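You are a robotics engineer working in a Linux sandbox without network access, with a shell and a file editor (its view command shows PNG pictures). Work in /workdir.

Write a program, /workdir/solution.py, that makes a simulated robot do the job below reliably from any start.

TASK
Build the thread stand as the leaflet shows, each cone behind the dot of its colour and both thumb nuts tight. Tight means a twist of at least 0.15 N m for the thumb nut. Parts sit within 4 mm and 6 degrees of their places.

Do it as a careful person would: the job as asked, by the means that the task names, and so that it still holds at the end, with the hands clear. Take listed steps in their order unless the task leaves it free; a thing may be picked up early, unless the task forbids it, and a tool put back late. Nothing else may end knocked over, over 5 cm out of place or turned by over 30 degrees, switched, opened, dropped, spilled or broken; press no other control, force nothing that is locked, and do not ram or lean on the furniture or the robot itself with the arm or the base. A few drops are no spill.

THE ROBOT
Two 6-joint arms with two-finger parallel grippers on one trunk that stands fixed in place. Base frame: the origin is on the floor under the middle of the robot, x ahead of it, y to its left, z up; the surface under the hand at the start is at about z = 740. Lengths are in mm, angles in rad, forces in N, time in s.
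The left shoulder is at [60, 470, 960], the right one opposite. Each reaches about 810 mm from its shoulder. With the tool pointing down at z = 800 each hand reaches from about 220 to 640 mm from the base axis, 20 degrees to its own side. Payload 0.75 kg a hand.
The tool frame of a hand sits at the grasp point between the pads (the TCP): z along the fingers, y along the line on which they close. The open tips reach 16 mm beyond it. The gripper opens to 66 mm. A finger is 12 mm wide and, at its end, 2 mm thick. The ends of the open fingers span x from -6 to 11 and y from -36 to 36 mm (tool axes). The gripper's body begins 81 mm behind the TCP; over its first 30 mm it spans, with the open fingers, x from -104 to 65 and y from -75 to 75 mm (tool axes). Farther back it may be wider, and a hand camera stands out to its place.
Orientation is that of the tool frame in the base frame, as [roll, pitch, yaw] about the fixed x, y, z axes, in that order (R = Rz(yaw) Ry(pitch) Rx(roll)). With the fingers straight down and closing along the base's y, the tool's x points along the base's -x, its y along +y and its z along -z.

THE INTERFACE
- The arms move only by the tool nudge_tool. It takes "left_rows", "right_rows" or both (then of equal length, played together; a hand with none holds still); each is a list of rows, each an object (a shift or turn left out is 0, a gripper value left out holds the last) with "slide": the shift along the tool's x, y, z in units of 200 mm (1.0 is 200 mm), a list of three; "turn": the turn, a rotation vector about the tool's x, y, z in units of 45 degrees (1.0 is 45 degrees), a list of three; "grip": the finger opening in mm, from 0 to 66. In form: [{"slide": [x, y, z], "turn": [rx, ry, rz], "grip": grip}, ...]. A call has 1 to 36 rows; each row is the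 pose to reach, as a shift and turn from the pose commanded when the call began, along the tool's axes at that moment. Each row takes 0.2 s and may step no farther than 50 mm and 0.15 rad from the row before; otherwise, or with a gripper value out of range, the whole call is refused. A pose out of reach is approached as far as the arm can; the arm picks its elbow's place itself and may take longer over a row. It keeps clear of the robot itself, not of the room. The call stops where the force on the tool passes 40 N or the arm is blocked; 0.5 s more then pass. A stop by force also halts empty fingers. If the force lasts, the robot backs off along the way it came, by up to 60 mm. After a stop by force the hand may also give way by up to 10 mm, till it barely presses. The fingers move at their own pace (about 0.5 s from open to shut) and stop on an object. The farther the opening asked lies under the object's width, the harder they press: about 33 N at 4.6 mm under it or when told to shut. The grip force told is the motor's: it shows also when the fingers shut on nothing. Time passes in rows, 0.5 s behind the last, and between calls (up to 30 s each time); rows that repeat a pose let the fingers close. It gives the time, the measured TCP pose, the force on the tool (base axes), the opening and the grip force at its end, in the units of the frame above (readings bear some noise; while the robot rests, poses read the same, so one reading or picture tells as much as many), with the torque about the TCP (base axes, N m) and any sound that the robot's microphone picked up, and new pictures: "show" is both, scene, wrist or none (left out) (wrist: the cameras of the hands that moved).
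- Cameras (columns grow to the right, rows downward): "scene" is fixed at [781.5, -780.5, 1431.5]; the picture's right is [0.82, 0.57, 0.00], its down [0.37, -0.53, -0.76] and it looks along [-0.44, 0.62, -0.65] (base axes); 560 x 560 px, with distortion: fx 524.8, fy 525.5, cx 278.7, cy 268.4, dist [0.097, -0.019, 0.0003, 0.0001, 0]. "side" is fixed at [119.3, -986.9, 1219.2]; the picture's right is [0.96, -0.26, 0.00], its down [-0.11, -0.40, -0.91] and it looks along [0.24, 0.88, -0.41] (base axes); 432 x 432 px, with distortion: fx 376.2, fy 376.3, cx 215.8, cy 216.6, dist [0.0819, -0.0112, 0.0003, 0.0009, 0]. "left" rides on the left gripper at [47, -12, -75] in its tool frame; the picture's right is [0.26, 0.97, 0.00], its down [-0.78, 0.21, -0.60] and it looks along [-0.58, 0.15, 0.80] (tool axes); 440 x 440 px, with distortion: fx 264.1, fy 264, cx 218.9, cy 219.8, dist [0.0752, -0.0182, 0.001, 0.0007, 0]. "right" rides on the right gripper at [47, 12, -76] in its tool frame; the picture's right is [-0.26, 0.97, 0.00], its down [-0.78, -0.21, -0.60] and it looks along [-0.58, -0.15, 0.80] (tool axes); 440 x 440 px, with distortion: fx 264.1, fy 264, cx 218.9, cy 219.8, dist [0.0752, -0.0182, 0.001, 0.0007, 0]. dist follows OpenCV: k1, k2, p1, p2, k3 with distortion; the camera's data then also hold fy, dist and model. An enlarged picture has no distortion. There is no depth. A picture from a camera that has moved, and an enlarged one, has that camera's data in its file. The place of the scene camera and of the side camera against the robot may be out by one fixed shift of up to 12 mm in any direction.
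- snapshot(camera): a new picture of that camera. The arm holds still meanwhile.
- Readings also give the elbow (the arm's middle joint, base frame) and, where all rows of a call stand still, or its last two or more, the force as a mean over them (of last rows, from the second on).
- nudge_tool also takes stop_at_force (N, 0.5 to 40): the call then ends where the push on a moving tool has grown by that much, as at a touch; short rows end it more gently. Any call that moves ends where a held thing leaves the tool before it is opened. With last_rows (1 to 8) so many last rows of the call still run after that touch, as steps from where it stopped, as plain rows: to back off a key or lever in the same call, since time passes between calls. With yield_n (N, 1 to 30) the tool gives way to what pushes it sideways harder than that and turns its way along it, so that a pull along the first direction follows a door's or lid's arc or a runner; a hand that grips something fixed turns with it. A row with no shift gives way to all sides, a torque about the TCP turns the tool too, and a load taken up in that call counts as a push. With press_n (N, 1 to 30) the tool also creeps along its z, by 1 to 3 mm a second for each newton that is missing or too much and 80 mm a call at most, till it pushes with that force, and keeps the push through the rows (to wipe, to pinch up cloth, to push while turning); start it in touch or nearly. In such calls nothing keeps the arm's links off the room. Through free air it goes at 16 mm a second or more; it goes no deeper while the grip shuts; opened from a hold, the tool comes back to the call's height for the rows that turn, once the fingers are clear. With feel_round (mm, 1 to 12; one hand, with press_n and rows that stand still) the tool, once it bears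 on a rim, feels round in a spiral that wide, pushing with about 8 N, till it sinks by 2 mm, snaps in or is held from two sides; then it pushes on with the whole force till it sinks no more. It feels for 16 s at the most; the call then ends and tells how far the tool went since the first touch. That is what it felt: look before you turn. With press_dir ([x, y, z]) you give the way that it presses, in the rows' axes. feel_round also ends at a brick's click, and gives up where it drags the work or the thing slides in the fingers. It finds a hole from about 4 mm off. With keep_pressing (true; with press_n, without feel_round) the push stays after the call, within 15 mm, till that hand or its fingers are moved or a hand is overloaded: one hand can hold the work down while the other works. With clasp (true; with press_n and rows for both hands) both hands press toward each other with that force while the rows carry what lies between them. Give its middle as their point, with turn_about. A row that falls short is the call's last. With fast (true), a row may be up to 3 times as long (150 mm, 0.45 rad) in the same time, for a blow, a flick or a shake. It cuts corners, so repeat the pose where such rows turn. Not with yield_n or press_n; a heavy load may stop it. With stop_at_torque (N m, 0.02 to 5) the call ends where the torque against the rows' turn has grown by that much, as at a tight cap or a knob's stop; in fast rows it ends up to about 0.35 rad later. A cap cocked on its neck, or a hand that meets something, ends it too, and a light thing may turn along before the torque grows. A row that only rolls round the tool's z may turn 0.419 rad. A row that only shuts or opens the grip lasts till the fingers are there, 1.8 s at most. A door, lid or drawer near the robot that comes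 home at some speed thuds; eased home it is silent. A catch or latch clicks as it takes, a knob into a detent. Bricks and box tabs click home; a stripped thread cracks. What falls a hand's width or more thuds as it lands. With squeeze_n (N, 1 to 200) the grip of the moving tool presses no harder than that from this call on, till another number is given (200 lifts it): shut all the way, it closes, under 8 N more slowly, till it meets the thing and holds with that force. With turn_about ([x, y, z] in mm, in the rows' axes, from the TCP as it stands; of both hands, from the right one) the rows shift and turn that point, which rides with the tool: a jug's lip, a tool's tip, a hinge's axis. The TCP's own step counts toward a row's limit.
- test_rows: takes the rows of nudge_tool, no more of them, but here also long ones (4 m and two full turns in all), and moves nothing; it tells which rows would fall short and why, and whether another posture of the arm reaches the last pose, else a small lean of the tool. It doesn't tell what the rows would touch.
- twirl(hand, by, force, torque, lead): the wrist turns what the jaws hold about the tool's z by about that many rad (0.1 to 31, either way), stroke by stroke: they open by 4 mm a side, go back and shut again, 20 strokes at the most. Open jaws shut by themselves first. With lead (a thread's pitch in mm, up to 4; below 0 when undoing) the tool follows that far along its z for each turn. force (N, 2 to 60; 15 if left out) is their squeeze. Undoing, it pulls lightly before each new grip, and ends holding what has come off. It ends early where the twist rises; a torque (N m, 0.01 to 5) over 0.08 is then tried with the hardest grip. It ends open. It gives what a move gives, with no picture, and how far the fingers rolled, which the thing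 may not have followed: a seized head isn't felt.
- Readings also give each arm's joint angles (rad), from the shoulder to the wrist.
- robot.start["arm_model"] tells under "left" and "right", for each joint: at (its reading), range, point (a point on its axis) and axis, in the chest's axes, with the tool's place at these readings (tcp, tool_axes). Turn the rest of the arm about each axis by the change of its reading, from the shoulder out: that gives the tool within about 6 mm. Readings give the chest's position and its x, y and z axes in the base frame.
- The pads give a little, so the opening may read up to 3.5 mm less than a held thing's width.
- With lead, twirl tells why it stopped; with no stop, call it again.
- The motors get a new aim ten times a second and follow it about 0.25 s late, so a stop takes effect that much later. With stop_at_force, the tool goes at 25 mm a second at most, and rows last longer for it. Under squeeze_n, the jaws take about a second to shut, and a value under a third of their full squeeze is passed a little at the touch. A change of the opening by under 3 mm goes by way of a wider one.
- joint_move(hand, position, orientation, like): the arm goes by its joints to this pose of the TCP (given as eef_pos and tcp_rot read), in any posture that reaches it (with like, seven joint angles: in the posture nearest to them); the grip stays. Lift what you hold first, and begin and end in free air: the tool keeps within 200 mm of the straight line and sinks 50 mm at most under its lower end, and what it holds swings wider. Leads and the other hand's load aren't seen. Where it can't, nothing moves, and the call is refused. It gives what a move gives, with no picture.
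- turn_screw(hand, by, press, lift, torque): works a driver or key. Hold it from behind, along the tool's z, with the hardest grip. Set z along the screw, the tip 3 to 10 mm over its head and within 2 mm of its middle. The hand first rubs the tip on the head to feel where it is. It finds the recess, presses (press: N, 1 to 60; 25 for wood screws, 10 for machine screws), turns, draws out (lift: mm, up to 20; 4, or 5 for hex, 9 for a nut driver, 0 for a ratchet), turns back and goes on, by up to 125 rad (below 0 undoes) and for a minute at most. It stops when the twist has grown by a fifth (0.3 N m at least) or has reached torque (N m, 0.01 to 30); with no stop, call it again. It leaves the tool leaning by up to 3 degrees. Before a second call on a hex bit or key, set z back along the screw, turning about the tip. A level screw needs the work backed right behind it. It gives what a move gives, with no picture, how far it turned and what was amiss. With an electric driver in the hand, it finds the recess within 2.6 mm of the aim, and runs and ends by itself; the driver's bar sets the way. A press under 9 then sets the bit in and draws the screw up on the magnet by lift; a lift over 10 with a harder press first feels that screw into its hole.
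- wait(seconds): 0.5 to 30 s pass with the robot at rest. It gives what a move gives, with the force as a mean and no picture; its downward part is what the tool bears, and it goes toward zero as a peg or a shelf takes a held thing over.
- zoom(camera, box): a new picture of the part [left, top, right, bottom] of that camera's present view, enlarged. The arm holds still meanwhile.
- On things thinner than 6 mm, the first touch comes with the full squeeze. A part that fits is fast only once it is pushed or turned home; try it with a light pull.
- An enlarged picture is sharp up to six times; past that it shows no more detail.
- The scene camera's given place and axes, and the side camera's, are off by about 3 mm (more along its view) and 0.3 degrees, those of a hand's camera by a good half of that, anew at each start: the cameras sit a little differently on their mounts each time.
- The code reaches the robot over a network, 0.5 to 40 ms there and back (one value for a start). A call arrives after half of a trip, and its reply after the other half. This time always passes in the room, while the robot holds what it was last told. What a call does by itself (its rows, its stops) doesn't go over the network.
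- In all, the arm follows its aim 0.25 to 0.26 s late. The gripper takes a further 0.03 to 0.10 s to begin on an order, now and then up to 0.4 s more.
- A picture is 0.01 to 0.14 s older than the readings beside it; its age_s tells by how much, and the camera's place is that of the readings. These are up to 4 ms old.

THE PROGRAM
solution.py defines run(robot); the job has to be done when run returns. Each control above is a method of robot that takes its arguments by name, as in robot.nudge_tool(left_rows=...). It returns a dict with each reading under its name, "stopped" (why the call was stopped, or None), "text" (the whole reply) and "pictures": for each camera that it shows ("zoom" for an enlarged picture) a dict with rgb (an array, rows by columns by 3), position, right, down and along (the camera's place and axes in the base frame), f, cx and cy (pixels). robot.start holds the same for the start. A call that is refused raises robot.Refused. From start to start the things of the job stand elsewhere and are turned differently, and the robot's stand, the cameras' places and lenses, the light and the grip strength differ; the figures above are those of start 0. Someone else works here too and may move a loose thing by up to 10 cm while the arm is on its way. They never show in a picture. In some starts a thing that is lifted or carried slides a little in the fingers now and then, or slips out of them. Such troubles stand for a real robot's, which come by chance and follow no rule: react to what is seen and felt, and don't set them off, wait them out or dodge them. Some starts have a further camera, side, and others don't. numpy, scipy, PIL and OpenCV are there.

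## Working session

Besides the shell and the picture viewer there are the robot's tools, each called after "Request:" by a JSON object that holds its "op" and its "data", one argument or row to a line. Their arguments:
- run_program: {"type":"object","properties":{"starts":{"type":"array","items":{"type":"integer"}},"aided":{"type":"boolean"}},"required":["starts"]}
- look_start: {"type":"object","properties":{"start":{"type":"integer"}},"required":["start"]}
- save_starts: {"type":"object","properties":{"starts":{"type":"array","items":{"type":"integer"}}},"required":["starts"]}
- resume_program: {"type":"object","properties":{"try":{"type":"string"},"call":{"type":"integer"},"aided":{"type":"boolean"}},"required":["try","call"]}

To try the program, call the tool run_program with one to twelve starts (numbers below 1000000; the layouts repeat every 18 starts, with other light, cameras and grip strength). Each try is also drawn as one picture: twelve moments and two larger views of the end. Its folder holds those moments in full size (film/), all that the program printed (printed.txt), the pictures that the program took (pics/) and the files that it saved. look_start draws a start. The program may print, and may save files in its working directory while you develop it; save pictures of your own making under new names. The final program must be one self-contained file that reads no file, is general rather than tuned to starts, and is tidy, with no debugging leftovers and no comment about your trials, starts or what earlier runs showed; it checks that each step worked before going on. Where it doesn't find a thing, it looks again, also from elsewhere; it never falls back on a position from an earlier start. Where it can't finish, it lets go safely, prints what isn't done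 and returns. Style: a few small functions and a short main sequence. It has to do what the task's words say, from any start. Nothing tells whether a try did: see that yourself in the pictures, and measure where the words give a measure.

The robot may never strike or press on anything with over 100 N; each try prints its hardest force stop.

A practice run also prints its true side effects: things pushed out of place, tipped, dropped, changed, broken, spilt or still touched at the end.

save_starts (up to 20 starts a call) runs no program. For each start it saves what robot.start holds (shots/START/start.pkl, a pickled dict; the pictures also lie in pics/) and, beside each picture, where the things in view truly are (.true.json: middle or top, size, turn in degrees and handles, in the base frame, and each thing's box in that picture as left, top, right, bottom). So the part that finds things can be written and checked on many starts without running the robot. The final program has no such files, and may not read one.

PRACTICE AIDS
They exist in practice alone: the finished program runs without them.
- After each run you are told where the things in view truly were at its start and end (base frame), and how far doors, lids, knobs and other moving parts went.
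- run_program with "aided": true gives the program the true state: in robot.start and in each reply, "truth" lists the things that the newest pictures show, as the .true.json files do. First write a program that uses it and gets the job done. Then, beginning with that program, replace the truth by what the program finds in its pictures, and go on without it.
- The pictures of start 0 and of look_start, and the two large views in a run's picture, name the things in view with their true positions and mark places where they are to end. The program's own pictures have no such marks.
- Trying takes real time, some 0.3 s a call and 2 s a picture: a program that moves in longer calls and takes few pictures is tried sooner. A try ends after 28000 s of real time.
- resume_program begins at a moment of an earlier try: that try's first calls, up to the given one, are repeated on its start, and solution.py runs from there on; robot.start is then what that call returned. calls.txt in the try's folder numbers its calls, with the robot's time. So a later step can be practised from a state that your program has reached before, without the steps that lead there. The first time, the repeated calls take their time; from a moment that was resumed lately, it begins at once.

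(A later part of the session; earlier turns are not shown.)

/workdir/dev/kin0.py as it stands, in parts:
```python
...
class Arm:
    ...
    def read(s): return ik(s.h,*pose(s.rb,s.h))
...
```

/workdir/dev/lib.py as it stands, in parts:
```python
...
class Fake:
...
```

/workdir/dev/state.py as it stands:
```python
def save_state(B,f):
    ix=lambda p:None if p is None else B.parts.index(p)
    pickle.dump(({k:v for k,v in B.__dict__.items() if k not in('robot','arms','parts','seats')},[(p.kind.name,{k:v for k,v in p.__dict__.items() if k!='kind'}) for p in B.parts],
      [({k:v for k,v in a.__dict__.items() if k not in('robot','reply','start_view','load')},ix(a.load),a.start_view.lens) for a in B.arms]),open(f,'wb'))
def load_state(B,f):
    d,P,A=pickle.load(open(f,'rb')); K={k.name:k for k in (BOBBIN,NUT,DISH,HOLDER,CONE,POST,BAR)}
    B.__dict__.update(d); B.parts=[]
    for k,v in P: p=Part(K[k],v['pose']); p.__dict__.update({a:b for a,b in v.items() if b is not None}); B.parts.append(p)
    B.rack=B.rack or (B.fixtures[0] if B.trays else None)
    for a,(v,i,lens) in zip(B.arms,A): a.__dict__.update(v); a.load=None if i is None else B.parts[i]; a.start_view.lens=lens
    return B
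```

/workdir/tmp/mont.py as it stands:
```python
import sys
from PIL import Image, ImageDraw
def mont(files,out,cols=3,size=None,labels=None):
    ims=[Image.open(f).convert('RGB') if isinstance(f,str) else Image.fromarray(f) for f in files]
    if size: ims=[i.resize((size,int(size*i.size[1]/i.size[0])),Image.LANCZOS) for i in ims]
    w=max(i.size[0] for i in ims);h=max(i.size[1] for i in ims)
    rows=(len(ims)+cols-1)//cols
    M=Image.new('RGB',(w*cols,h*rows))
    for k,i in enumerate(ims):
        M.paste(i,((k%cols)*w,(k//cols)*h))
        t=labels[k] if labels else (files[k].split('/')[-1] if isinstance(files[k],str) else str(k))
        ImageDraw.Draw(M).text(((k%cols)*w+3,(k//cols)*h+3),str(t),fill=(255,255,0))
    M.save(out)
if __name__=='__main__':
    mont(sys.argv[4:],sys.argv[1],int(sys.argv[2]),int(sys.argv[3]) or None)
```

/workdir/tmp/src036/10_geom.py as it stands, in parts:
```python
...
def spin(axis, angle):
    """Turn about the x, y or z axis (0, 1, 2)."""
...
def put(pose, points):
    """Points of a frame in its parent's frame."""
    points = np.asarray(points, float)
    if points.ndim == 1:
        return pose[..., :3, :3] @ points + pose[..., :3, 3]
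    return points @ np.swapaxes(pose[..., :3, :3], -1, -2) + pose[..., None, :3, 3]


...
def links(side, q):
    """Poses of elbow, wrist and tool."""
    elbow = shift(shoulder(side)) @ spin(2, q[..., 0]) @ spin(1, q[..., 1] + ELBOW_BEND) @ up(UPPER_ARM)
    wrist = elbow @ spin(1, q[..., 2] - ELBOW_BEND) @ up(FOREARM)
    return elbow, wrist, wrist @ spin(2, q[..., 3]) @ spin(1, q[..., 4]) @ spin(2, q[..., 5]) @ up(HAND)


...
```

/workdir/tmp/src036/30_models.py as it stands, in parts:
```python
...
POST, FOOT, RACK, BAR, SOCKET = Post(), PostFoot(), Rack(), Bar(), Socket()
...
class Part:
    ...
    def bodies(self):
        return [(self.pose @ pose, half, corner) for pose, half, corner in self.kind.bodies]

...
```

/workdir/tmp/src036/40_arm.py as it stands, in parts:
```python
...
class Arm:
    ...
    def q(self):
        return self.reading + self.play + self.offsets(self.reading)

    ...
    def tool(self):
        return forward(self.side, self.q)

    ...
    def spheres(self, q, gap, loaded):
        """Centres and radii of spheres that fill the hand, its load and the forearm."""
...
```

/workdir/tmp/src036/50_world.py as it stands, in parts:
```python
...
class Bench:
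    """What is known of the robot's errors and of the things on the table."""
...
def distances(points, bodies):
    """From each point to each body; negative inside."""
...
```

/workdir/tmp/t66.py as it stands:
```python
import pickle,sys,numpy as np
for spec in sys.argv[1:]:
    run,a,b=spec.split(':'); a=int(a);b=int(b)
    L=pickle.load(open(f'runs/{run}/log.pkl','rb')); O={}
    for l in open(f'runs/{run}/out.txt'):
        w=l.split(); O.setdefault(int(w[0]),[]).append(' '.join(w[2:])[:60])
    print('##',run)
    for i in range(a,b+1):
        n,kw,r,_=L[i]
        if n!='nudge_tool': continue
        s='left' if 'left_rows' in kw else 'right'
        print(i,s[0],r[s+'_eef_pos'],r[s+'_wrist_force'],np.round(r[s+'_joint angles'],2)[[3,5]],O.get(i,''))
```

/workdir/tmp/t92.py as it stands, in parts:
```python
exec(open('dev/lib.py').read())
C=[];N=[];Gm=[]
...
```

Request:
{"op": "run_program", "data": {
  "starts": [198,208,210,211,212,213,214,215,216,224,225,227]
}}

```text
start 198: the program ran to its end; ended at 942 s after 848 calls; force stops 0; side effects: none; picture: runs/036_start198/film.png
truly, at the start (base frame, mm): thread stand base middle [381.0, 11.0, 790.0], turned -102.0 degrees; cone dish middle [489.0, -505.0, 749.0], turned 79.0 degrees; cone holder middle [248.0, 303.0, 766.0], turned -91.0 degrees; yellow overlock cone middle [490.0, 394.0, 802.0], turned -112.0 degrees; cone dish middle [252.0, -263.0, 755.0], turned -90.0 degrees; cone holder middle [250.0, 413.0, 766.0], turned -91.0 degrees; green overlock cone middle [487.0, 298.0, 802.0], turned -91.0 degrees; cone dish middle [353.0, -284.0, 755.0], turned 41.0 degrees; cone holder middle [316.0, 272.0, 766.0], turned 66.0 degrees; red overlock cone middle [402.0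, 410.0, 802.0], turned -91.0 degrees; cone dish middle [595.0, -387.0, 749.0], turned -104.0 degrees; cone holder middle [321.0, 377.0, 766.0], turned 168.0 degrees; blue overlock cone middle [399.0, 300.0, 802.0], turned -91.0 degrees; thread guide bar middle [215.0, 14.0, 764.0], turned -92.0 degrees; square post middle [478.0, -268.0, 856.0], turned -90.0 degrees; square post middle [478.0, -368.0, 856.0], turned -90.0 degrees
truly, at the end (base frame, mm): thread stand base middle [381.0, 11.0, 790.0], turned -102.0 degrees; cone dish middle [370.0, -98.0, 765.0], turned 129.0 degrees; cone holder middle [385.0, -27.0, 794.0], turned 131.0 degrees; yellow overlock cone middle [415.0, 115.0, 815.0], turned -143.0 degrees; cone dish middle [400.0, 45.0, 765.0], turned 138.0 degrees; cone holder middle [415.0, 116.0, 794.0], turned -109.0 degrees; green overlock cone middle [400.0, 43.0, 815.0], turned -129.0 degrees; cone dish middle [415.0, 115.0, 765.0], turned 74.0 degrees; cone holder middle [370.0, -98.0, 794.0], turned -126.0 degrees; red overlock cone middle [384.0, -27.0, 815.0], turned -134.0 degrees; cone dish middle [384.0, -27.0, 765.0], turned -60.0 degrees; cone holder middle [400.0, 44.0, 794.0], turned 131.0 degrees; blue overlock cone middle [368.0, -98.0, 815.0], turned 90.0 degrees; thread guide bar middle [393.0, 7.0, 960.0], turned -102.0 degrees; square post middle [425.0, 166.0, 866.0], turned -14.0 degrees; square post middle [359.0, -148.0, 866.0], turned -14.0 degrees
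A thumb nut bears a twist of 0.24 N m.
A thumb nut bears a twist of 0.23 N m.
The thread stand is built.

start 208: the program ran to its end; ended at 1032 s after 923 calls; force stops 0; side effects: none; picture: runs/036_start208/film.png
truly, at the start (base frame, mm): thread stand base middle [459.0, 110.0, 790.0], turned -90.0 degrees; cone dish middle [302.0, -273.0, 755.0], turned -90.0 degrees; cone holder middle [327.0, 356.0, 766.0], turned 142.0 degrees; yellow overlock cone middle [521.0, 486.0, 802.0], turned -89.0 degrees; cone dish middle [424.0, -412.0, 749.0], turned -39.0 degrees; cone holder middle [281.0, 483.0, 766.0], turned -89.0 degrees; green overlock cone middle [530.0, 362.0, 802.0], turned -156.0 degrees; cone dish middle [399.0, -273.0, 755.0], turned -90.0 degrees; cone holder middle [430.0, 602.0, 760.0], turned 145.0 degrees; red overlock cone middle [433.0, 485.0, 802.0], turned -89.0 degrees; cone dish middle [400.0, -139.0, 755.0], turned -74.0 degrees; cone holder middle [360.0, 448.0, 766.0], turned 41.0 degrees; blue overlock cone middle [435.0, 375.0, 802.0], turned -89.0 degrees; thread guide bar middle [278.0, 107.0, 764.0], turned -94.0 degrees; square post middle [528.0, -168.0, 856.0], turned -90.0 degrees; square post middle [528.0, -268.0, 856.0], turned -90.0 degrees
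truly, at the end (base frame, mm): thread stand base middle [437.0, 92.0, 790.0], turned -97.0 degrees; cone dish middle [444.0, 54.0, 765.0], turned -127.0 degrees; cone holder middle [436.0, -18.0, 794.0], turned 122.0 degrees; yellow overlock cone middle [462.0, 198.0, 815.0], turned -123.0 degrees; cone dish middle [435.0, -19.0, 765.0], turned 1.0 degrees; cone holder middle [452.0, 127.0, 794.0], turned -149.0 degrees; green overlock cone middle [452.0, 127.0, 815.0], turned -174.0 degrees; cone dish middle [453.0, 126.0, 765.0], turned -77.0 degrees; cone holder middle [461.0, 199.0, 794.0], turned 90.0 degrees; red overlock cone middle [444.0, 54.0, 815.0], turned -141.0 degrees; cone dish middle [461.0, 199.0, 765.0], turned -93.0 degrees; cone holder middle [444.0, 54.0, 794.0], turned 1.0 degrees; blue overlock cone middle [437.0, -18.0, 815.0], turned 89.0 degrees; thread guide bar middle [449.0, 90.0, 960.0], turned -96.0 degrees; square post middle [467.0, 250.0, 866.0], turned -9.0 degrees; square post middle [429.0, -68.0, 866.0], turned -10.0 degrees
A thumb nut bears a twist of 0.23 N m.
A thumb nut bears a twist of 0.23 N m.
The thread stand is built.

start 210: the program ran to its end; ended at 1112 s after 1004 calls; force stops 0; side effects: none; picture: runs/036_start210/film.png
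truly, at the start (base frame, mm): thread stand base middle [431.0, 76.0, 790.0], turned -90.0 degrees; cone dish middle [363.0, -462.0, 749.0], turned -111.0 degrees; cone holder middle [294.0, 352.0, 766.0], turned -92.0 degrees; yellow overlock cone middle [537.0, 431.0, 802.0], turned -150.0 degrees; cone dish middle [302.0, -213.0, 755.0], turned -90.0 degrees; cone holder middle [297.0, 462.0, 766.0], turned -92.0 degrees; green overlock cone middle [534.0, 344.0, 802.0], turned -92.0 degrees; cone dish middle [321.0, -333.0, 755.0], turned -164.0 degrees; cone holder middle [366.0, 350.0, 766.0], turned -92.0 degrees; red overlock cone middle [449.0, 457.0, 802.0], turned -92.0 degrees; cone dish middle [423.0, -315.0, 755.0], turned -61.0 degrees; cone holder middle [369.0, 460.0, 766.0], turned -92.0 degrees; blue overlock cone middle [446.0, 347.0, 802.0], turned -92.0 degrees; thread guide bar middle [263.0, 82.0, 764.0], turned -97.0 degrees; square post middle [528.0, -218.0, 856.0], turned -90.0 degrees; square post middle [528.0, -318.0, 856.0], turned -90.0 degrees
truly, at the end (base frame, mm): thread stand base middle [431.0, 76.0, 790.0], turned -90.0 degrees; cone dish middle [441.0, -34.0, 765.0], turned -65.0 degrees; cone holder middle [442.0, 39.0, 794.0], turned -112.0 degrees; yellow overlock cone middle [442.0, 185.0, 815.0], turned -175.0 degrees; cone dish middle [443.0, 185.0, 765.0], turned -46.0 degrees; cone holder middle [443.0, 185.0, 794.0], turned -113.0 degrees; green overlock cone middle [442.0, 111.0, 815.0], turned -122.0 degrees; cone dish middle [442.0, 39.0, 765.0], turned 53.0 degrees; cone holder middle [441.0, -33.0, 794.0], turned 145.0 degrees; red overlock cone middle [441.0, 38.0, 815.0], turned -138.0 degrees; cone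 dish middle [442.0, 112.0, 765.0], turned -19.0 degrees; cone holder middle [442.0, 112.0, 794.0], turned -113.0 degrees; blue overlock cone middle [443.0, -33.0, 815.0], turned -122.0 degrees; thread guide bar middle [442.0, 76.0, 960.0], turned -90.0 degrees; square post middle [443.0, 236.0, 866.0], turned -3.0 degrees; square post middle [441.0, -84.0, 866.0], turned -3.0 degrees
Trying again, as the fingers missed the thumb nut.
A thumb nut bears a twist of 0.31 N m.
A thumb nut bears a twist of 0.28 N m.
The thread stand is built.

start 211: the program ran to its end; ended at 1017 s after 975 calls; force stops 0; side effects: none; picture: runs/036_start211/film.png
truly, at the start (base frame, mm): thread stand base middle [388.0, 68.0, 790.0], turned -91.0 degrees; cone dish middle [331.0, -442.0, 749.0], turned -140.0 degrees; cone holder middle [238.0, 333.0, 766.0], turned -90.0 degrees; yellow overlock cone middle [478.0, 443.0, 802.0], turned -90.0 degrees; cone dish middle [252.0, -213.0, 755.0], turned -90.0 degrees; cone holder middle [308.0, 329.0, 766.0], turned -171.0 degrees; green overlock cone middle [486.0, 350.0, 802.0], turned 1.0 degrees; cone dish middle [317.0, -306.0, 755.0], turned -70.0 degrees; cone holder middle [570.0, 450.0, 760.0], turned 105.0 degrees; red overlock cone middle [387.0, 470.0, 802.0], turned 134.0 degrees; cone dish middle [645.0, -197.0, 749.0], turned 118.0 degrees; cone holder middle [318.0, 592.0, 760.0], turned 6.0 degrees; blue overlock cone middle [390.0, 333.0, 802.0], turned -90.0 degrees; thread guide bar middle [282.0, 53.0, 764.0], turned -90.0 degrees; square post middle [478.0, -218.0, 856.0], turned -90.0 degrees; square post middle [478.0, -318.0, 856.0], turned -90.0 degrees
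truly, at the end (base frame, mm): thread stand base middle [388.0, 68.0, 790.0], turned -91.0 degrees; cone dish middle [396.0, -42.0, 765.0], turned -94.0 degrees; cone holder middle [398.0, 31.0, 794.0], turned -53.0 degrees; yellow overlock cone middle [401.0, 176.0, 815.0], turned -136.0 degrees; cone dish middle [401.0, 177.0, 765.0], turned 153.0 degrees; cone holder middle [396.0, -41.0, 794.0], turned 126.0 degrees; green overlock cone middle [401.0, 104.0, 815.0], turned -29.0 degrees; cone dish middle [399.0, 31.0, 765.0], turned -44.0 degrees; cone holder middle [399.0, 104.0, 794.0], turned 68.0 degrees; red overlock cone middle [398.0, 31.0, 815.0], turned 86.0 degrees; cone dish middle [399.0, 104.0, 765.0], turned 150.0 degrees; cone holder middle [401.0, 177.0, 794.0], turned -8.0 degrees; blue overlock cone middle [395.0, -41.0, 815.0], turned 105.0 degrees; thread guide bar middle [398.0, 68.0, 960.0], turned -91.0 degrees; square post middle [401.0, 228.0, 866.0], turned -3.0 degrees; square post middle [396.0, -92.0, 866.0], turned -4.0 degrees
Trying again, as the post sticks in its rack.
A thumb nut bears a twist of 0.24 N m.
A thumb nut bears a twist of 0.27 N m.
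The thread stand is built.

start 212: the program ran to its end; ended at 1017 s after 907 calls; force stops 0; side effects: none; picture: runs/036_start212/film.png
truly, at the start (base frame, mm): thread stand base middle [409.0, 10.0, 790.0], turned -90.0 degrees; cone dish middle [252.0, -373.0, 755.0], turned -90.0 degrees; cone holder middle [312.0, 185.0, 760.0], turned 179.0 degrees; yellow overlock cone middle [286.0, 531.0, 802.0], turned -7.0 degrees; cone dish middle [252.0, -263.0, 755.0], turned -90.0 degrees; cone holder middle [256.0, 292.0, 766.0], turned -7.0 degrees; green overlock cone middle [395.0, 517.0, 802.0], turned -7.0 degrees; cone dish middle [357.0, -323.0, 755.0], turned -178.0 degrees; cone holder middle [374.0, 350.0, 766.0], turned -7.0 degrees; red overlock cone middle [259.0, 450.0, 802.0], turned 158.0 degrees; cone dish middle [684.0, -297.0, 749.0], turned 45.0 degrees; cone holder middle [337.0, 499.0, 766.0], turned 12.0 degrees; blue overlock cone middle [384.0, 429.0, 802.0], turned -7.0 degrees; thread guide bar middle [237.0, 29.0, 764.0], turned -89.0 degrees; square post middle [478.0, -268.0, 856.0], turned -90.0 degrees; square post middle [478.0, -368.0, 856.0], turned -90.0 degrees
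truly, at the end (base frame, mm): thread stand base middle [409.0, 10.0, 790.0], turned -90.0 degrees; cone dish middle [420.0, -99.0, 765.0], turned -76.0 degrees; cone holder middle [420.0, -99.0, 794.0], turned -9.0 degrees; yellow overlock cone middle [419.0, 118.0, 815.0], turned -64.0 degrees; cone dish middle [420.0, 119.0, 765.0], turned 39.0 degrees; cone holder middle [420.0, -26.0, 794.0], turned 22.0 degrees; green overlock cone middle [420.0, 46.0, 815.0], turned -65.0 degrees; cone dish middle [420.0, 46.0, 765.0], turned 11.0 degrees; cone holder middle [420.0, 46.0, 794.0], turned -94.0 degrees; red overlock cone middle [420.0, -25.0, 815.0], turned 95.0 degrees; cone dish middle [421.0, -26.0, 765.0], turned -66.0 degrees; cone holder middle [420.0, 119.0, 794.0], turned -23.0 degrees; blue overlock cone middle [421.0, -98.0, 815.0], turned 141.0 degrees; thread guide bar middle [420.0, 10.0, 960.0], turned -90.0 degrees; square post middle [420.0, 170.0, 866.0], turned -3.0 degrees; square post middle [420.0, -150.0, 866.0], turned -92.0 degrees
A thumb nut bears a twist of 0.25 N m.
A thumb nut bears a twist of 0.28 N m.
The thread stand is built.

start 213: the program ran to its end; ended at 1053 s after 937 calls; force stops 0; side effects: none; picture: runs/036_start213/film.png
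truly, at the start (base frame, mm): thread stand base middle [408.0, 108.0, 790.0], turned 84.0 degrees; cone dish middle [423.0, -426.0, 749.0], turned 15.0 degrees; cone holder middle [240.0, 379.0, 766.0], turned -90.0 degrees; yellow overlock cone middle [480.0, 487.0, 802.0], turned -90.0 degrees; cone dish middle [308.0, -260.0, 755.0], turned 95.0 degrees; cone holder middle [240.0, 489.0, 766.0], turned -90.0 degrees; green overlock cone middle [478.0, 396.0, 802.0], turned 132.0 degrees; cone dish middle [627.0, -207.0, 749.0], turned -72.0 degrees; cone holder middle [312.0, 378.0, 766.0], turned -90.0 degrees; red overlock cone middle [392.0, 488.0, 802.0], turned -90.0 degrees; cone dish middle [353.0, -142.0, 755.0], turned 21.0 degrees; cone holder middle [312.0, 488.0, 766.0], turned -90.0 degrees; blue overlock cone middle [392.0, 378.0, 802.0], turned -90.0 degrees; thread guide bar middle [235.0, 109.0, 764.0], turned -97.0 degrees; square post middle [478.0, -168.0, 856.0], turned -90.0 degrees; square post middle [478.0, -268.0, 856.0], turned -90.0 degrees
truly, at the end (base frame, mm): thread stand base middle [408.0, 108.0, 790.0], turned 84.0 degrees; cone dish middle [385.0, 0.0, 765.0], turned 75.0 degrees; cone holder middle [393.0, 72.0, 794.0], turned -117.0 degrees; yellow overlock cone middle [387.0, -1.0, 815.0], turned -145.0 degrees; cone dish middle [401.0, 145.0, 765.0], turned 135.0 degrees; cone holder middle [408.0, 218.0, 794.0], turned -134.0 degrees; green overlock cone middle [394.0, 72.0, 815.0], turned 96.0 degrees; cone dish middle [393.0, 72.0, 765.0], turned 78.0 degrees; cone holder middle [386.0, 0.0, 794.0], turned -104.0 degrees; red overlock cone middle [401.0, 146.0, 815.0], turned -137.0 degrees; cone dish middle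 [408.0, 218.0, 765.0], turned -105.0 degrees; cone holder middle [401.0, 146.0, 794.0], turned -148.0 degrees; blue overlock cone middle [407.0, 218.0, 815.0], turned -111.0 degrees; thread guide bar middle [397.0, 110.0, 960.0], turned -96.0 degrees; square post middle [413.0, 268.0, 866.0], turned -9.0 degrees; square post middle [380.0, -49.0, 866.0], turned -8.0 degrees
A thumb nut bears a twist of 0.27 N m.
A thumb nut bears a twist of 0.23 N m.
The thread stand is built.

start 214: the program ran to its end; ended at 979 s after 889 calls; force stops 0; side effects: none; picture: runs/036_start214/film.png
truly, at the start (base frame, mm): thread stand base middle [411.0, 8.0, 790.0], turned -93.0 degrees; cone dish middle [398.0, -529.0, 749.0], turned 167.0 degrees; cone holder middle [318.0, 338.0, 766.0], turned 63.0 degrees; yellow overlock cone middle [478.0, 368.0, 802.0], turned 87.0 degrees; cone dish middle [252.0, -263.0, 755.0], turned -90.0 degrees; cone holder middle [263.0, 528.0, 760.0], turned 103.0 degrees; green overlock cone middle [489.0, 271.0, 802.0], turned -89.0 degrees; cone dish middle [349.0, -373.0, 755.0], turned -90.0 degrees; cone holder middle [389.0, 492.0, 760.0], turned 145.0 degrees; red overlock cone middle [400.0, 380.0, 802.0], turned -89.0 degrees; cone dish middle [349.0, -263.0, 755.0], turned -90.0 degrees; cone holder middle [586.0, 392.0, 760.0], turned -172.0 degrees; blue overlock cone middle [401.0, 270.0, 802.0], turned -89.0 degrees; thread guide bar middle [235.0, 10.0, 764.0], turned -84.0 degrees; square post middle [478.0, -268.0, 856.0], turned -90.0 degrees; square post middle [478.0, -368.0, 856.0], turned -90.0 degrees
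truly, at the end (base frame, mm): thread stand base middle [411.0, 8.0, 790.0], turned -93.0 degrees; cone dish middle [416.0, -102.0, 765.0], turned -141.0 degrees; cone holder middle [416.0, -102.0, 794.0], turned -70.0 degrees; yellow overlock cone middle [427.0, 118.0, 815.0], turned 61.0 degrees; cone dish middle [424.0, 44.0, 765.0], turned 117.0 degrees; cone holder middle [428.0, 117.0, 794.0], turned 64.0 degrees; green overlock cone middle [425.0, 44.0, 815.0], turned -103.0 degrees; cone dish middle [420.0, -28.0, 765.0], turned -54.0 degrees; cone holder middle [424.0, 45.0, 794.0], turned 95.0 degrees; red overlock cone middle [419.0, -27.0, 815.0], turned 91.0 degrees; cone dish middle [428.0, 117.0, 765.0], turned -45.0 degrees; cone holder middle [420.0, -28.0, 794.0], turned 171.0 degrees; blue overlock cone middle [417.0, -103.0, 815.0], turned 73.0 degrees; thread guide bar middle [421.0, 8.0, 960.0], turned -93.0 degrees; square post middle [430.0, 168.0, 866.0], turned -6.0 degrees; square post middle [413.0, -152.0, 866.0], turned -96.0 degrees
A thumb nut bears a twist of 0.23 N m.
A thumb nut bears a twist of 0.23 N m.
The thread stand is built.

start 215: the program ran to its end; ended at 1132 s after 1105 calls; force stops 0; side effects: none; picture: runs/036_start215/film.png
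truly, at the start (base frame, mm): thread stand base middle [447.0, 116.0, 790.0], turned -106.0 degrees; cone dish middle [302.0, -273.0, 755.0], turned -90.0 degrees; cone holder middle [288.0, 383.0, 766.0], turned -90.0 degrees; yellow overlock cone middle [528.0, 493.0, 802.0], turned -90.0 degrees; cone dish middle [302.0, -163.0, 755.0], turned -90.0 degrees; cone holder middle [348.0, 498.0, 766.0], turned 43.0 degrees; green overlock cone middle [528.0, 383.0, 802.0], turned -90.0 degrees; cone dish middle [456.0, -413.0, 749.0], turned 54.0 degrees; cone holder middle [357.0, 405.0, 766.0], turned -28.0 degrees; red overlock cone middle [427.0, 483.0, 802.0], turned -88.0 degrees; cone dish middle [684.0, -267.0, 749.0], turned 94.0 degrees; cone holder middle [447.0, 630.0, 760.0], turned 107.0 degrees; blue overlock cone middle [440.0, 383.0, 802.0], turned -90.0 degrees; thread guide bar middle [274.0, 119.0, 764.0], turned -86.0 degrees; square post middle [528.0, -168.0, 856.0], turned -90.0 degrees; square post middle [528.0, -268.0, 856.0], turned -90.0 degrees
truly, at the end (base frame, mm): thread stand base middle [438.0, 107.0, 790.0], turned -108.0 degrees; cone dish middle [460.0, 138.0, 765.0], turned 130.0 degrees; cone holder middle [415.0, -1.0, 794.0], turned 124.0 degrees; yellow overlock cone middle [485.0, 207.0, 815.0], turned -125.0 degrees; cone dish middle [483.0, 208.0, 765.0], turned -13.0 degrees; cone holder middle [460.0, 139.0, 794.0], turned -11.0 degrees; green overlock cone middle [459.0, 139.0, 815.0], turned -121.0 degrees; cone dish middle [415.0, 0.0, 765.0], turned 100.0 degrees; cone holder middle [437.0, 69.0, 794.0], turned -85.0 degrees; red overlock cone middle [438.0, 68.0, 815.0], turned -139.0 degrees; cone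 dish middle [437.0, 68.0, 765.0], turned 66.0 degrees; cone holder middle [483.0, 208.0, 794.0], turned 50.0 degrees; blue overlock cone middle [416.0, -1.0, 815.0], turned -124.0 degrees; thread guide bar middle [449.0, 104.0, 960.0], turned -108.0 degrees; square post middle [499.0, 255.0, 866.0], turned -19.0 degrees; square post middle [399.0, -47.0, 866.0], turned -19.0 degrees
Trying again, as the fingers do not get round the dish.
A thumb nut bears a twist of 0.23 N m.
A thumb nut bears a twist of 0.25 N m.
The thread stand is built.

start 216: the program ran to its end; ended at 963 s after 871 calls; force stops 0; side effects: none; picture: runs/036_start216/film.png
truly, at the start (base frame, mm): thread stand base middle [381.0, 11.0, 790.0], turned -102.0 degrees; cone dish middle [489.0, -505.0, 749.0], turned 79.0 degrees; cone holder middle [247.0, 303.0, 766.0], turned -91.0 degrees; yellow overlock cone middle [490.0, 394.0, 802.0], turned -112.0 degrees; cone dish middle [252.0, -263.0, 755.0], turned -90.0 degrees; cone holder middle [250.0, 413.0, 766.0], turned -91.0 degrees; green overlock cone middle [487.0, 298.0, 802.0], turned -91.0 degrees; cone dish middle [353.0, -284.0, 755.0], turned 41.0 degrees; cone holder middle [316.0, 272.0, 766.0], turned 66.0 degrees; red overlock cone middle [402.0, 410.0, 802.0], turned -91.0 degrees; cone dish middle [595.0, -387.0, 749.0], turned -104.0 degrees; cone holder middle [321.0, 377.0, 766.0], turned 169.0 degrees; blue overlock cone middle [399.0, 300.0, 802.0], turned -91.0 degrees; thread guide bar middle [215.0, 14.0, 764.0], turned -92.0 degrees; square post middle [478.0, -268.0, 856.0], turned -90.0 degrees; square post middle [478.0, -368.0, 856.0], turned -90.0 degrees
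truly, at the end (base frame, mm): thread stand base middle [381.0, 11.0, 790.0], turned -102.0 degrees; cone dish middle [370.0, -98.0, 765.0], turned 128.0 degrees; cone holder middle [385.0, -27.0, 794.0], turned 24.0 degrees; yellow overlock cone middle [414.0, 115.0, 815.0], turned -139.0 degrees; cone dish middle [400.0, 45.0, 765.0], turned 140.0 degrees; cone holder middle [414.0, 116.0, 794.0], turned -110.0 degrees; green overlock cone middle [400.0, 44.0, 815.0], turned -128.0 degrees; cone dish middle [415.0, 116.0, 765.0], turned 87.0 degrees; cone holder middle [370.0, -99.0, 794.0], turned -127.0 degrees; red overlock cone middle [385.0, -28.0, 815.0], turned -132.0 degrees; cone dish middle [385.0, -26.0, 765.0], turned -61.0 degrees; cone holder middle [399.0, 44.0, 794.0], turned 133.0 degrees; blue overlock cone middle [369.0, -99.0, 815.0], turned 85.0 degrees; thread guide bar middle [392.0, 10.0, 960.0], turned -102.0 degrees; square post middle [425.0, 166.0, 866.0], turned -14.0 degrees; square post middle [359.0, -148.0, 866.0], turned -15.0 degrees
A thumb nut bears a twist of 0.25 N m.
A thumb nut bears a twist of 0.23 N m.
The thread stand is built.

start 224: the program ran to its end; ended at 1220 s after 1146 calls; force stops 0; side effects: none; picture: runs/036_start224/film.png
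truly, at the start (base frame, mm): thread stand base middle [470.0, 2.0, 790.0], turned -95.0 degrees; cone dish middle [352.0, -373.0, 755.0], turned -90.0 degrees; cone holder middle [345.0, 283.0, 766.0], turned -89.0 degrees; yellow overlock cone middle [584.0, 396.0, 802.0], turned -89.0 degrees; cone dish middle [454.0, -254.0, 755.0], turned -62.0 degrees; cone holder middle [695.0, 263.0, 760.0], turned -77.0 degrees; green overlock cone middle [585.0, 286.0, 802.0], turned -89.0 degrees; cone dish middle [783.0, -420.0, 749.0], turned 156.0 degrees; cone holder middle [417.0, 284.0, 766.0], turned -89.0 degrees; red overlock cone middle [478.0, 417.0, 802.0], turned 65.0 degrees; cone dish middle [470.0, -357.0, 755.0], turned 109.0 degrees; cone holder middle [394.0, 424.0, 766.0], turned -46.0 degrees; blue overlock cone middle [497.0, 285.0, 802.0], turned -89.0 degrees; thread guide bar middle [324.0, -1.0, 764.0], turned -84.0 degrees; square post middle [578.0, -268.0, 856.0], turned -90.0 degrees; square post middle [578.0, -368.0, 856.0], turned -90.0 degrees
truly, at the end (base frame, mm): thread stand base middle [470.0, 2.0, 790.0], turned -95.0 degrees; cone dish middle [478.0, -35.0, 765.0], turned -69.0 degrees; cone holder middle [478.0, -35.0, 794.0], turned 61.0 degrees; yellow overlock cone middle [491.0, 109.0, 815.0], turned -112.0 degrees; cone dish middle [492.0, 110.0, 765.0], turned -35.0 degrees; cone holder middle [484.0, 37.0, 794.0], turned -72.0 degrees; green overlock cone middle [483.0, 38.0, 815.0], turned 110.0 degrees; cone dish middle [470.0, -108.0, 765.0], turned 112.0 degrees; cone holder middle [471.0, -108.0, 794.0], turned -118.0 degrees; red overlock cone middle [477.0, -36.0, 815.0], turned 177.0 degrees; cone dish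 middle [485.0, 38.0, 765.0], turned -137.0 degrees; cone holder middle [491.0, 110.0, 794.0], turned -110.0 degrees; blue overlock cone middle [471.0, -108.0, 815.0], turned 177.0 degrees; thread guide bar middle [482.0, 1.0, 960.0], turned -96.0 degrees; square post middle [496.0, 160.0, 866.0], turned -8.0 degrees; square post middle [466.0, -158.0, 866.0], turned -97.0 degrees
Trying again, as stopped in row 5 (left hand): the held thing left the tool; the commanded pose is now the measured one.
Trying again, as the cone is not where it was.
A thumb nut bears a twist of 0.23 N m.
A thumb nut bears a twist of 0.27 N m.
The thread stand is built.

start 225: the program ran to its end; ended at 938 s after 852 calls; force stops 0; side effects: none; picture: runs/036_start225/film.png
truly, at the start (base frame, mm): thread stand base middle [375.0, 3.0, 790.0], turned 99.0 degrees; cone dish middle [316.0, -381.0, 755.0], turned -42.0 degrees; cone holder middle [238.0, 283.0, 766.0], turned -90.0 degrees; yellow overlock cone middle [478.0, 393.0, 802.0], turned -90.0 degrees; cone dish middle [252.0, -263.0, 755.0], turned -90.0 degrees; cone holder middle [316.0, 395.0, 766.0], turned -177.0 degrees; green overlock cone middle [478.0, 283.0, 802.0], turned -90.0 degrees; cone dish middle [609.0, -438.0, 749.0], turned 112.0 degrees; cone holder middle [400.0, 486.0, 760.0], turned -112.0 degrees; red overlock cone middle [390.0, 393.0, 802.0], turned -90.0 degrees; cone dish middle [349.0, -263.0, 755.0], turned -90.0 degrees; cone holder middle [576.0, 364.0, 760.0], turned -175.0 degrees; blue overlock cone middle [390.0, 283.0, 802.0], turned -90.0 degrees; thread guide bar middle [229.0, 20.0, 764.0], turned -87.0 degrees; square post middle [478.0, -268.0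, 856.0], turned -90.0 degrees; square post middle [478.0, -368.0, 856.0], turned -90.0 degrees
truly, at the end (base frame, mm): thread stand base middle [375.0, 3.0, 790.0], turned 99.0 degrees; cone dish middle [371.0, -35.0, 765.0], turned 18.0 degrees; cone holder middle [383.0, -107.0, 794.0], turned 48.0 degrees; yellow overlock cone middle [384.0, -107.0, 815.0], turned 25.0 degrees; cone dish middle [359.0, 38.0, 765.0], turned 159.0 degrees; cone holder middle [370.0, -35.0, 794.0], turned 106.0 degrees; green overlock cone middle [370.0, -36.0, 815.0], turned -109.0 degrees; cone dish middle [383.0, -107.0, 765.0], turned 169.0 degrees; cone holder middle [346.0, 110.0, 794.0], turned 150.0 degrees; red overlock cone middle [358.0, 37.0, 815.0], turned -124.0 degrees; cone dish middle [346.0, 110.0, 765.0], turned 150.0 degrees; cone holder middle [358.0, 37.0, 794.0], turned 152.0 degrees; blue overlock cone middle [346.0, 109.0, 815.0], turned -119.0 degrees; thread guide bar middle [365.0, 1.0, 960.0], turned -81.0 degrees; square post middle [338.0, 159.0, 866.0], turned -83.0 degrees; square post middle [391.0, -156.0, 866.0], turned -83.0 degrees
A thumb nut bears a twist of 0.25 N m.
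A thumb nut bears a twist of 0.23 N m.
The thread stand is built.

start 227: the program ran to its end; ended at 949 s after 882 calls; force stops 0; side effects: none; picture: runs/036_start227/film.png
truly, at the start (base frame, mm): thread stand base middle [388.0, 56.0, 790.0], turned -95.0 degrees; cone dish middle [345.0, -314.0, 755.0], turned 33.0 degrees; cone holder middle [245.0, 340.0, 766.0], turned -91.0 degrees; yellow overlock cone middle [486.0, 448.0, 802.0], turned -91.0 degrees; cone dish middle [252.0, -213.0, 755.0], turned -90.0 degrees; cone holder middle [246.0, 450.0, 766.0], turned -91.0 degrees; green overlock cone middle [485.0, 338.0, 802.0], turned -91.0 degrees; cone dish middle [589.0, -248.0, 749.0], turned 113.0 degrees; cone holder middle [317.0, 340.0, 766.0], turned -91.0 degrees; red overlock cone middle [398.0, 449.0, 802.0], turned -91.0 degrees; cone dish middle [349.0, -213.0, 755.0], turned -90.0 degrees; cone holder middle [436.0, 545.0, 760.0], turned -119.0 degrees; blue overlock cone middle [397.0, 339.0, 802.0], turned -91.0 degrees; thread guide bar middle [255.0, 56.0, 764.0], turned -95.0 degrees; square post middle [478.0, -218.0, 856.0], turned -90.0 degrees; square post middle [478.0, -318.0, 856.0], turned -90.0 degrees
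truly, at the end (base frame, mm): thread stand base middle [388.0, 56.0, 790.0], turned -95.0 degrees; cone dish middle [391.0, -53.0, 765.0], turned 57.0 degrees; cone holder middle [397.0, 19.0, 794.0], turned -102.0 degrees; yellow overlock cone middle [408.0, 165.0, 815.0], turned -138.0 degrees; cone dish middle [402.0, 91.0, 765.0], turned -151.0 degrees; cone holder middle [402.0, 92.0, 794.0], turned -132.0 degrees; green overlock cone middle [401.0, 91.0, 815.0], turned -123.0 degrees; cone dish middle [397.0, 19.0, 765.0], turned 153.0 degrees; cone holder middle [391.0, -53.0, 794.0], turned 104.0 degrees; red overlock cone middle [398.0, 19.0, 815.0], turned -141.0 degrees; cone dish middle [408.0, 164.0, 765.0], turned 7.0 degrees; cone holder middle [408.0, 164.0, 794.0], turned -177.0 degrees; blue overlock cone middle [393.0, -52.0, 815.0], turned 14.0 degrees; thread guide bar middle [399.0, 56.0, 960.0], turned -95.0 degrees; square post middle [412.0, 215.0, 866.0], turned -7.0 degrees; square post middle [386.0, -104.0, 866.0], turned -7.0 degrees
A thumb nut bears a twist of 0.25 N m.
A thumb nut bears a twist of 0.23 N m.
The thread stand is built.
```

```bash
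cd /workdir; for s in 210 211 215; do grep -B9 -m1 TROUBLE runs/036_start$s/out.txt | cut -c1-130; echo; done; grep -H rests runs/036_*/out.txt | cut -c10-110
```

```text
637 650s home 0.45 3.32
640 654s measure guide bar right 0.74 170 [0.1 0.4 0.2] 0.41
641 654s measure guide bar left 0.78 199 [0.7 3. 1.1] 3.45
641 654s === seat thumb nut [-160. 11. 230.]
645 672s measure thumb nut right 0.82 146 [-1.1 1.1 0.5] 1.48
646 674s steer [-0.3 -1. -0.2]
647 674s measure thumb nut right 0.73 130 [ 0. -0.3 -0.2] 1.64
649 676s steer [ 0. -0.5 0.2]
650 677s gap 0.00
650 677s TROUBLE the fingers missed the thumb nut @persist>start_nut>fetch>pick>grasp

547 535s steer [-0.8 0.3 0.9]
548 535s measure post right 0.72 105 [ 1.2 -0.3 0. ] 0.50
550 537s steer [-0.7 0.9 0.6]
551 538s gap 11.00
552 538s measure post right 0.55 74 [-13.3 1.7 -3.6] 4.18
552 538s hold [ 14.3 3.4 192.6] [-4.7 -1.1] 11.00
554 540s measure rack right 0.86 215 [10.1 0.6 19.8] 5.27
555 540s measure rack right 0.87 172 [ 4.1 8.3 38.3] 5.18
556 542s steer [0.8 0.1 0. ]
560 546s TROUBLE the post sticks in its rack @persist>fit_on>fetch>pick

261 248s home 0.14 0.24
265 253s measure dish left 0.77 95 [ 0.1 0.5 -0.1] 0.16
265 253s === seat dish [36.5 11. 16. ]
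268 259s measure dish right 0.98 130 [0.1 0.8 0. ] 0.14
269 261s steer [-1.5 -0.2 0.7]
270 261s measure dish right 0.98 129 [ 0.4 -0.1 0.2] 0.04
272 263s steer [ -8.4 -6.1 -25.8]
273 264s steer [ -6.5 -5.2 -24.7]
274 265s rests 14.10 -7.90 [ 2.3 -0.2 -23.3]
274 265s TROUBLE the fingers do not get round the dish @persist>fit_on>fetch>pick>grasp>reach_for

start208/out.txt:246 230s rests 14.20 -6.50 [-0.2 0.7 -4.6]
start208/out.txt:292 282s rests 20.00 -6.40 [-0.2 -0.5 -4.9]
start208/out.txt:321 314s rests 14.70 -7.80 [ 2. 0.2 -2.2]
start215/out.txt:274 265s rests 14.10 -7.90 [ 2.3 -0.2 -23.3]
```

```bash
cd /workdir && python3 -c "
import cv2,numpy as np
F=['210/m0647','210/t0650','211/m0552','211/m0555','215/m0270','215/t0274']
ims=[cv2.resize(cv2.imread('runs/036_start'+f+'.jpg'),(480,480)) for f in F]
cv2.imwrite('tmp/a.png',np.vstack([np.hstack(ims[0::2]),np.hstack(ims[1::2])]))"; awk '$1>=244&&$1<=250 || $1>=290&&$1<=296' runs/036_start208/out.txt | cut -c1-100; python3 tmp/t66.py 036_start211:549:559
```

```text
244 228s steer [-1.6 0. -1.8]
245 229s steer [-1.6 -0.1 -1.7]
246 230s rests 14.20 -6.50 [-0.2 0.7 -4.6]
247 231s gap 16.00
248 231s measure dish right 0.87 77 [2.7 0.6 1. ] 0.72
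248 231s hold [-0.7 -0. 25.4] [-9.7 -0.8] 16.00
250 233s measure dish right 0.89 80 [ 0. 0. -0.] 0.76
250 233s hold [-0.7 -0. 25.4] [-9.7 -0.9] 16.00
250 233s relay [394. 24. 756.] 13.29
290 280s steer [-0.2 -0.4 -2.9]
291 281s steer [-0.9 -1.3 -2.6]
292 282s rests 20.00 -6.40 [-0.2 -0.5 -4.9]
293 283s gap 17.00
294 283s measure dish right 0.88 79 [0.8 2.3 0.8] 0.08
294 283s hold [ 4.7 -0.1 25.7] [-19.7 0. ] 17.00
296 285s measure dish right 0.89 79 [-0. 0.1 -0. ] 0.35
296 285s hold [ 4.7 -0.1 25.7] [-19.7 -0.1] 17.00
## 036_start211
549 r [480.5, -302.0, 963.8] [0.9, 0.1, 4.9] [1.43 1.36] 
550 r [481.8, -302.9, 934.5] [2.7, 0.5, 4.6] [1.49 1.28] ['steer [-0.7 0.9 0.6]']
551 r [481.8, -303.0, 934.3] [0.6, -0.9, 4.8] [1.49 1.28] ['gap 11.00']
553 r [481.6, -302.8, 981.5] [1.4, 1.9, -7.0] [1.38 1.42] 
556 r [481.1, -302.7, 970.3] [1.2, 0.1, 4.7] [1.41 1.38] ['steer [0.8 0.1 0. ]']
557 r [483.2, -302.0, 934.3] [6.5, 2.5, 12.1] [1.49 1.26] 
558 r [483.3, -301.9, 934.4] [1.2, 0.5, 0.8] [1.49 1.26] 
559 r [483.3, -301.9, 934.5] [2.3, 1.5, -1.4] [1.49 1.26] 
```

View /workdir/tmp/a.png

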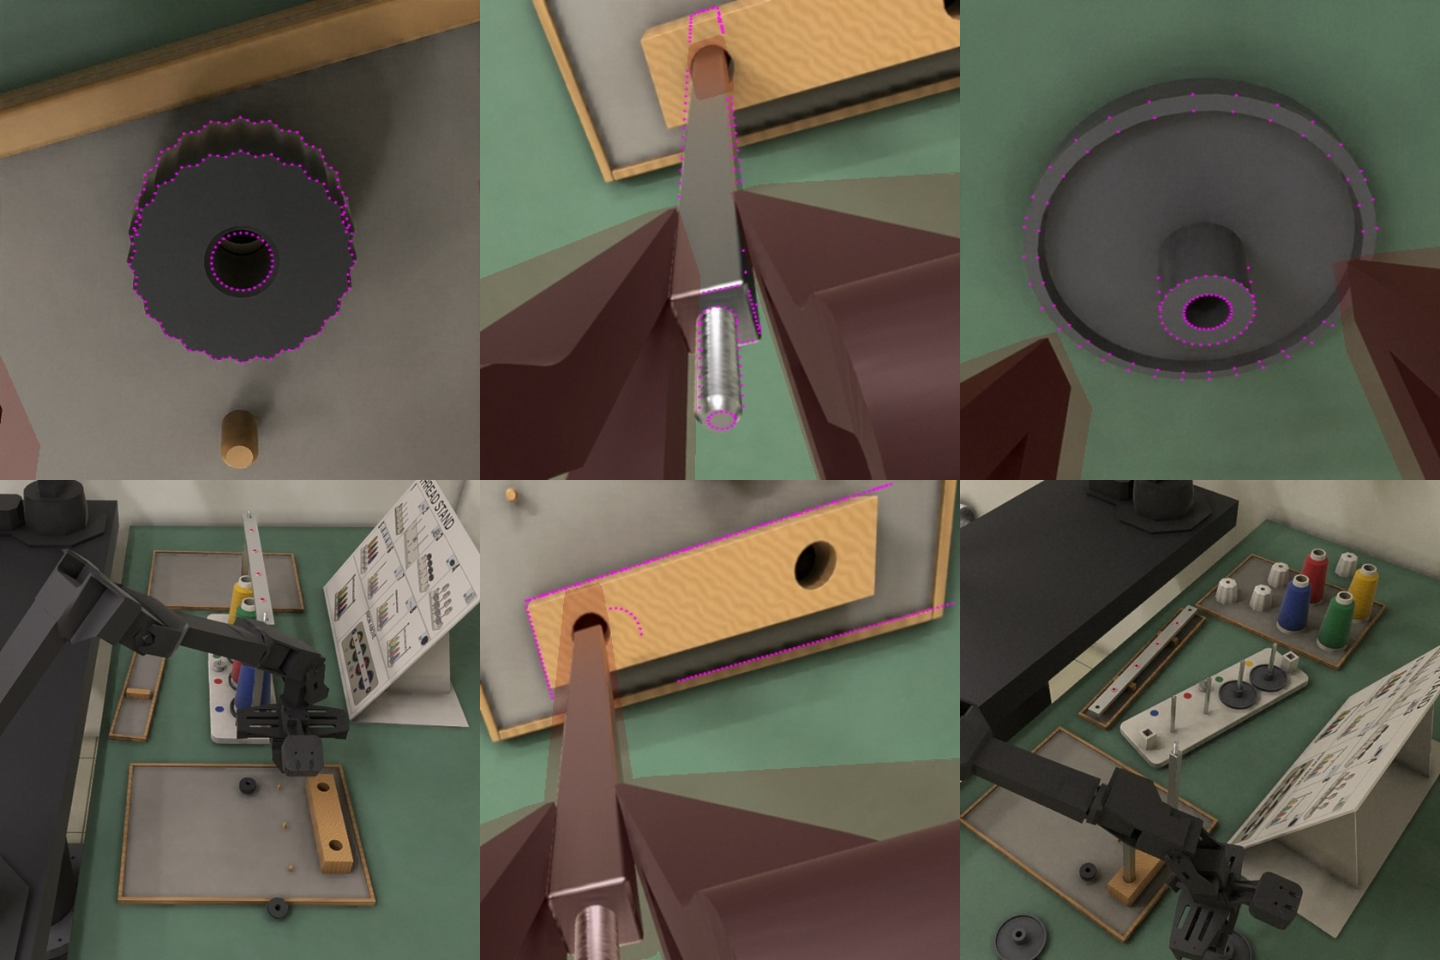

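```bash
cd /workdir && (timeout 300 python3 dev/replay.py 036_start215 273 > /dev/null 2>&1); cat > tmp/t97.py <<'EOF'
exec(open('dev/lib.py').read())
B=load_state(Bench(Fake(0)),'runs/036_start215/state273.pkl'); a=B.arms[0]; print(a.q,a.goal, a.tool[:3,3], a.tool[:3,2])
e,w,t=links('right',a.q); print(e[:3,3],w[:3,3])
c,r=a.spheres(a.q,a.gap,False); bodies=B.bodies(); d=distances(c,bodies)-r[:,None]
for j in np.argsort(d.min(0))[:7]:
    i=d[:,j].argmin(); print('%.1f'%d[i,j],bodies[j][0][:3,3],bodies[j][1],'sphere',i,len(c),put(inv(a.tool),c[i]),r[i])
for p in B.parts:
    if p.kind is POST: print(p.top,'in wrist',put(inv(w),p.top),'in rolled wrist',put(inv(w@spin(2,a.q[3])),p.top),'in tool',put(inv(t),p.top))
EOF
python3 tmp/t97.py; grep -h -A1 -B1 "measure rack" runs/03[1236]_*/out.txt | awk '/ hold /{h=1;next} /measure rack/{if(h==1){s=$6;h=2}else if(h==2){printf "%s/%s ",s,$6;h=0}} /^--/{h=0}'; echo; grep -E "direct|relay" runs/036_start215/out.txt | sed -n 3,9p
```

```text
[ 0.34  1.13  0.66 -0.04  0.98  0.14] [ 0.34  1.12  0.67 -0.05  1.01  0.13] [ 688.6  -255.43  785.69] [ 0.36  0.09 -0.93]
[ 339.83 -371.63 1034.64] [ 616.4  -274.4   970.94]
10.4 [ 526.9  -263.23  956.01] [ 3.  3. 10.] sphere 62 65 [  82.01  -11.29 -255.82] 38.0
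11.1 [ 685.69 -259.68  752.17] [9. 9. 6.] sphere 23 65 [  4.5 -15.4  15. ] 1.2
17.8 [ 526.94 -263.42  846.01] [  6.   6. 100.] sphere 61 65 [  41.     -5.65 -227.77] 38.0
22.5 [ 685.68 -259.68  743.17] [34.5 34.5  3. ] sphere 23 65 [  4.5 -15.4  15. ] 1.2
28.7 [  0.   0. 370.] [2000. 2000.  370.] sphere 23 65 [  4.5 -15.4  15. ] 1.2
38.3 [689.53  59.76 868.83] [215. 153.   5.] sphere 6 65 [  0.  57. -90.] 21.0
63.5 [748.67  58.05 800.  ] [190.  70.  60.] sphere 6 65 [  0.  57. -90.] 21.0
[ 526.9  -263.21  966.01] in wrist [ 21.96  40.24 -77.84] in rolled wrist [ 20.47  41.02 -77.84] in tool [  80.81   30.28 -226.44]
[ 527.11 -162.46  965.98] in wrist [ 14.85 135.22 -44.98] in rolled wrist [  9.89 135.67 -44.98] in tool [  60.89  128.57 -216.77]
1.00/0.79 0.91/0.34 0.99/0.90 1.00/0.68 0.92/0.88 0.95/0.59 1.00/0.90 0.94/0.64 1.00/0.86 1.00/0.61 0.99/0.77 0.99/0.93 1.00/0.79 1.00/0.91 1.00/0.74 1.00/0.90 0.96/0.60 1.00/0.90 1.00/0.75 1.00/0.83 0.99/0.47 1.00/0.92 0.96/0.61 1.00/0.90 1.00/0.60 1.00/0.66 0.99/0.67 1.00/0.91 0.99/0.69 1.00/0.70 0.95/0.64 0.94/0.90 0.96/0.62 1.00/0.91 0.99/0.59 1.00/0.65 0.99/0.98 1.00/0.86 1.00/0.83 1.00/0.80 0.46/0.49 0.99/0.90 0.48/0.25 0.89/0.66 0.92/0.58 0.95/0.76 0.95/0.59 1.00/0.89 0.99/0.57 0.99/0.70 1.00/0.62 1.00/0.91 1.00/0.78 1.00/0.91 0.98/0.59 0.93/0.92 0.94/0.68 1.00/0.91 0.65/0.74 1.00/0.91 1.00/0.73 0.99/0.90 0.98/0.97 0.93/0.90 0.94/0.54 1.00/0.88 1.00/0.61 1.00/0.89 1.00/0.60 0.98/0.75 0.99/0.69 1.00/0.88 0.98/0.64 0.90/0.90 0.97/0.82 1.00/0.89 1.00/0.70 1.00/0.87 0.86/0.87 0.94/0.57 1.00/0.91 0.99/0.57 0.98/0.91 0.99/0.57 0.99/0.90 0.96/0.62 1.00/0.90 1.00/0.60 1.00/0.90 1.00/0.64 0.99/0.76 1.00/0.80 1.00/0.90 1.00/0.73 1.00/0.90 1.00/0.79 
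190 168s direct 9.39 left 30.00
232 216s relay [382. 48. 756.] 15.90
239 228s direct 6.68 left 0.00
394 346s relay [382. 48. 756.] 13.68
401 357s direct 6.60 left 0.00
426 380s direct 7.06 right 10.00
455 412s direct 0.59 left -10.00
```

```bash
cd /workdir && python3 -c "
import cv2
a=cv2.imread('runs/036_start215/t0274.jpg'); n=len(a); cv2.imwrite('tmp/a.png',cv2.resize(a[int(n*.45):,int(n*.2):int(n*.85)],None,fx=2.4,fy=2.4,interpolation=cv2.INTER_CUBIC)*1.6)" 2>/dev/null
```

```text
(no output)
```

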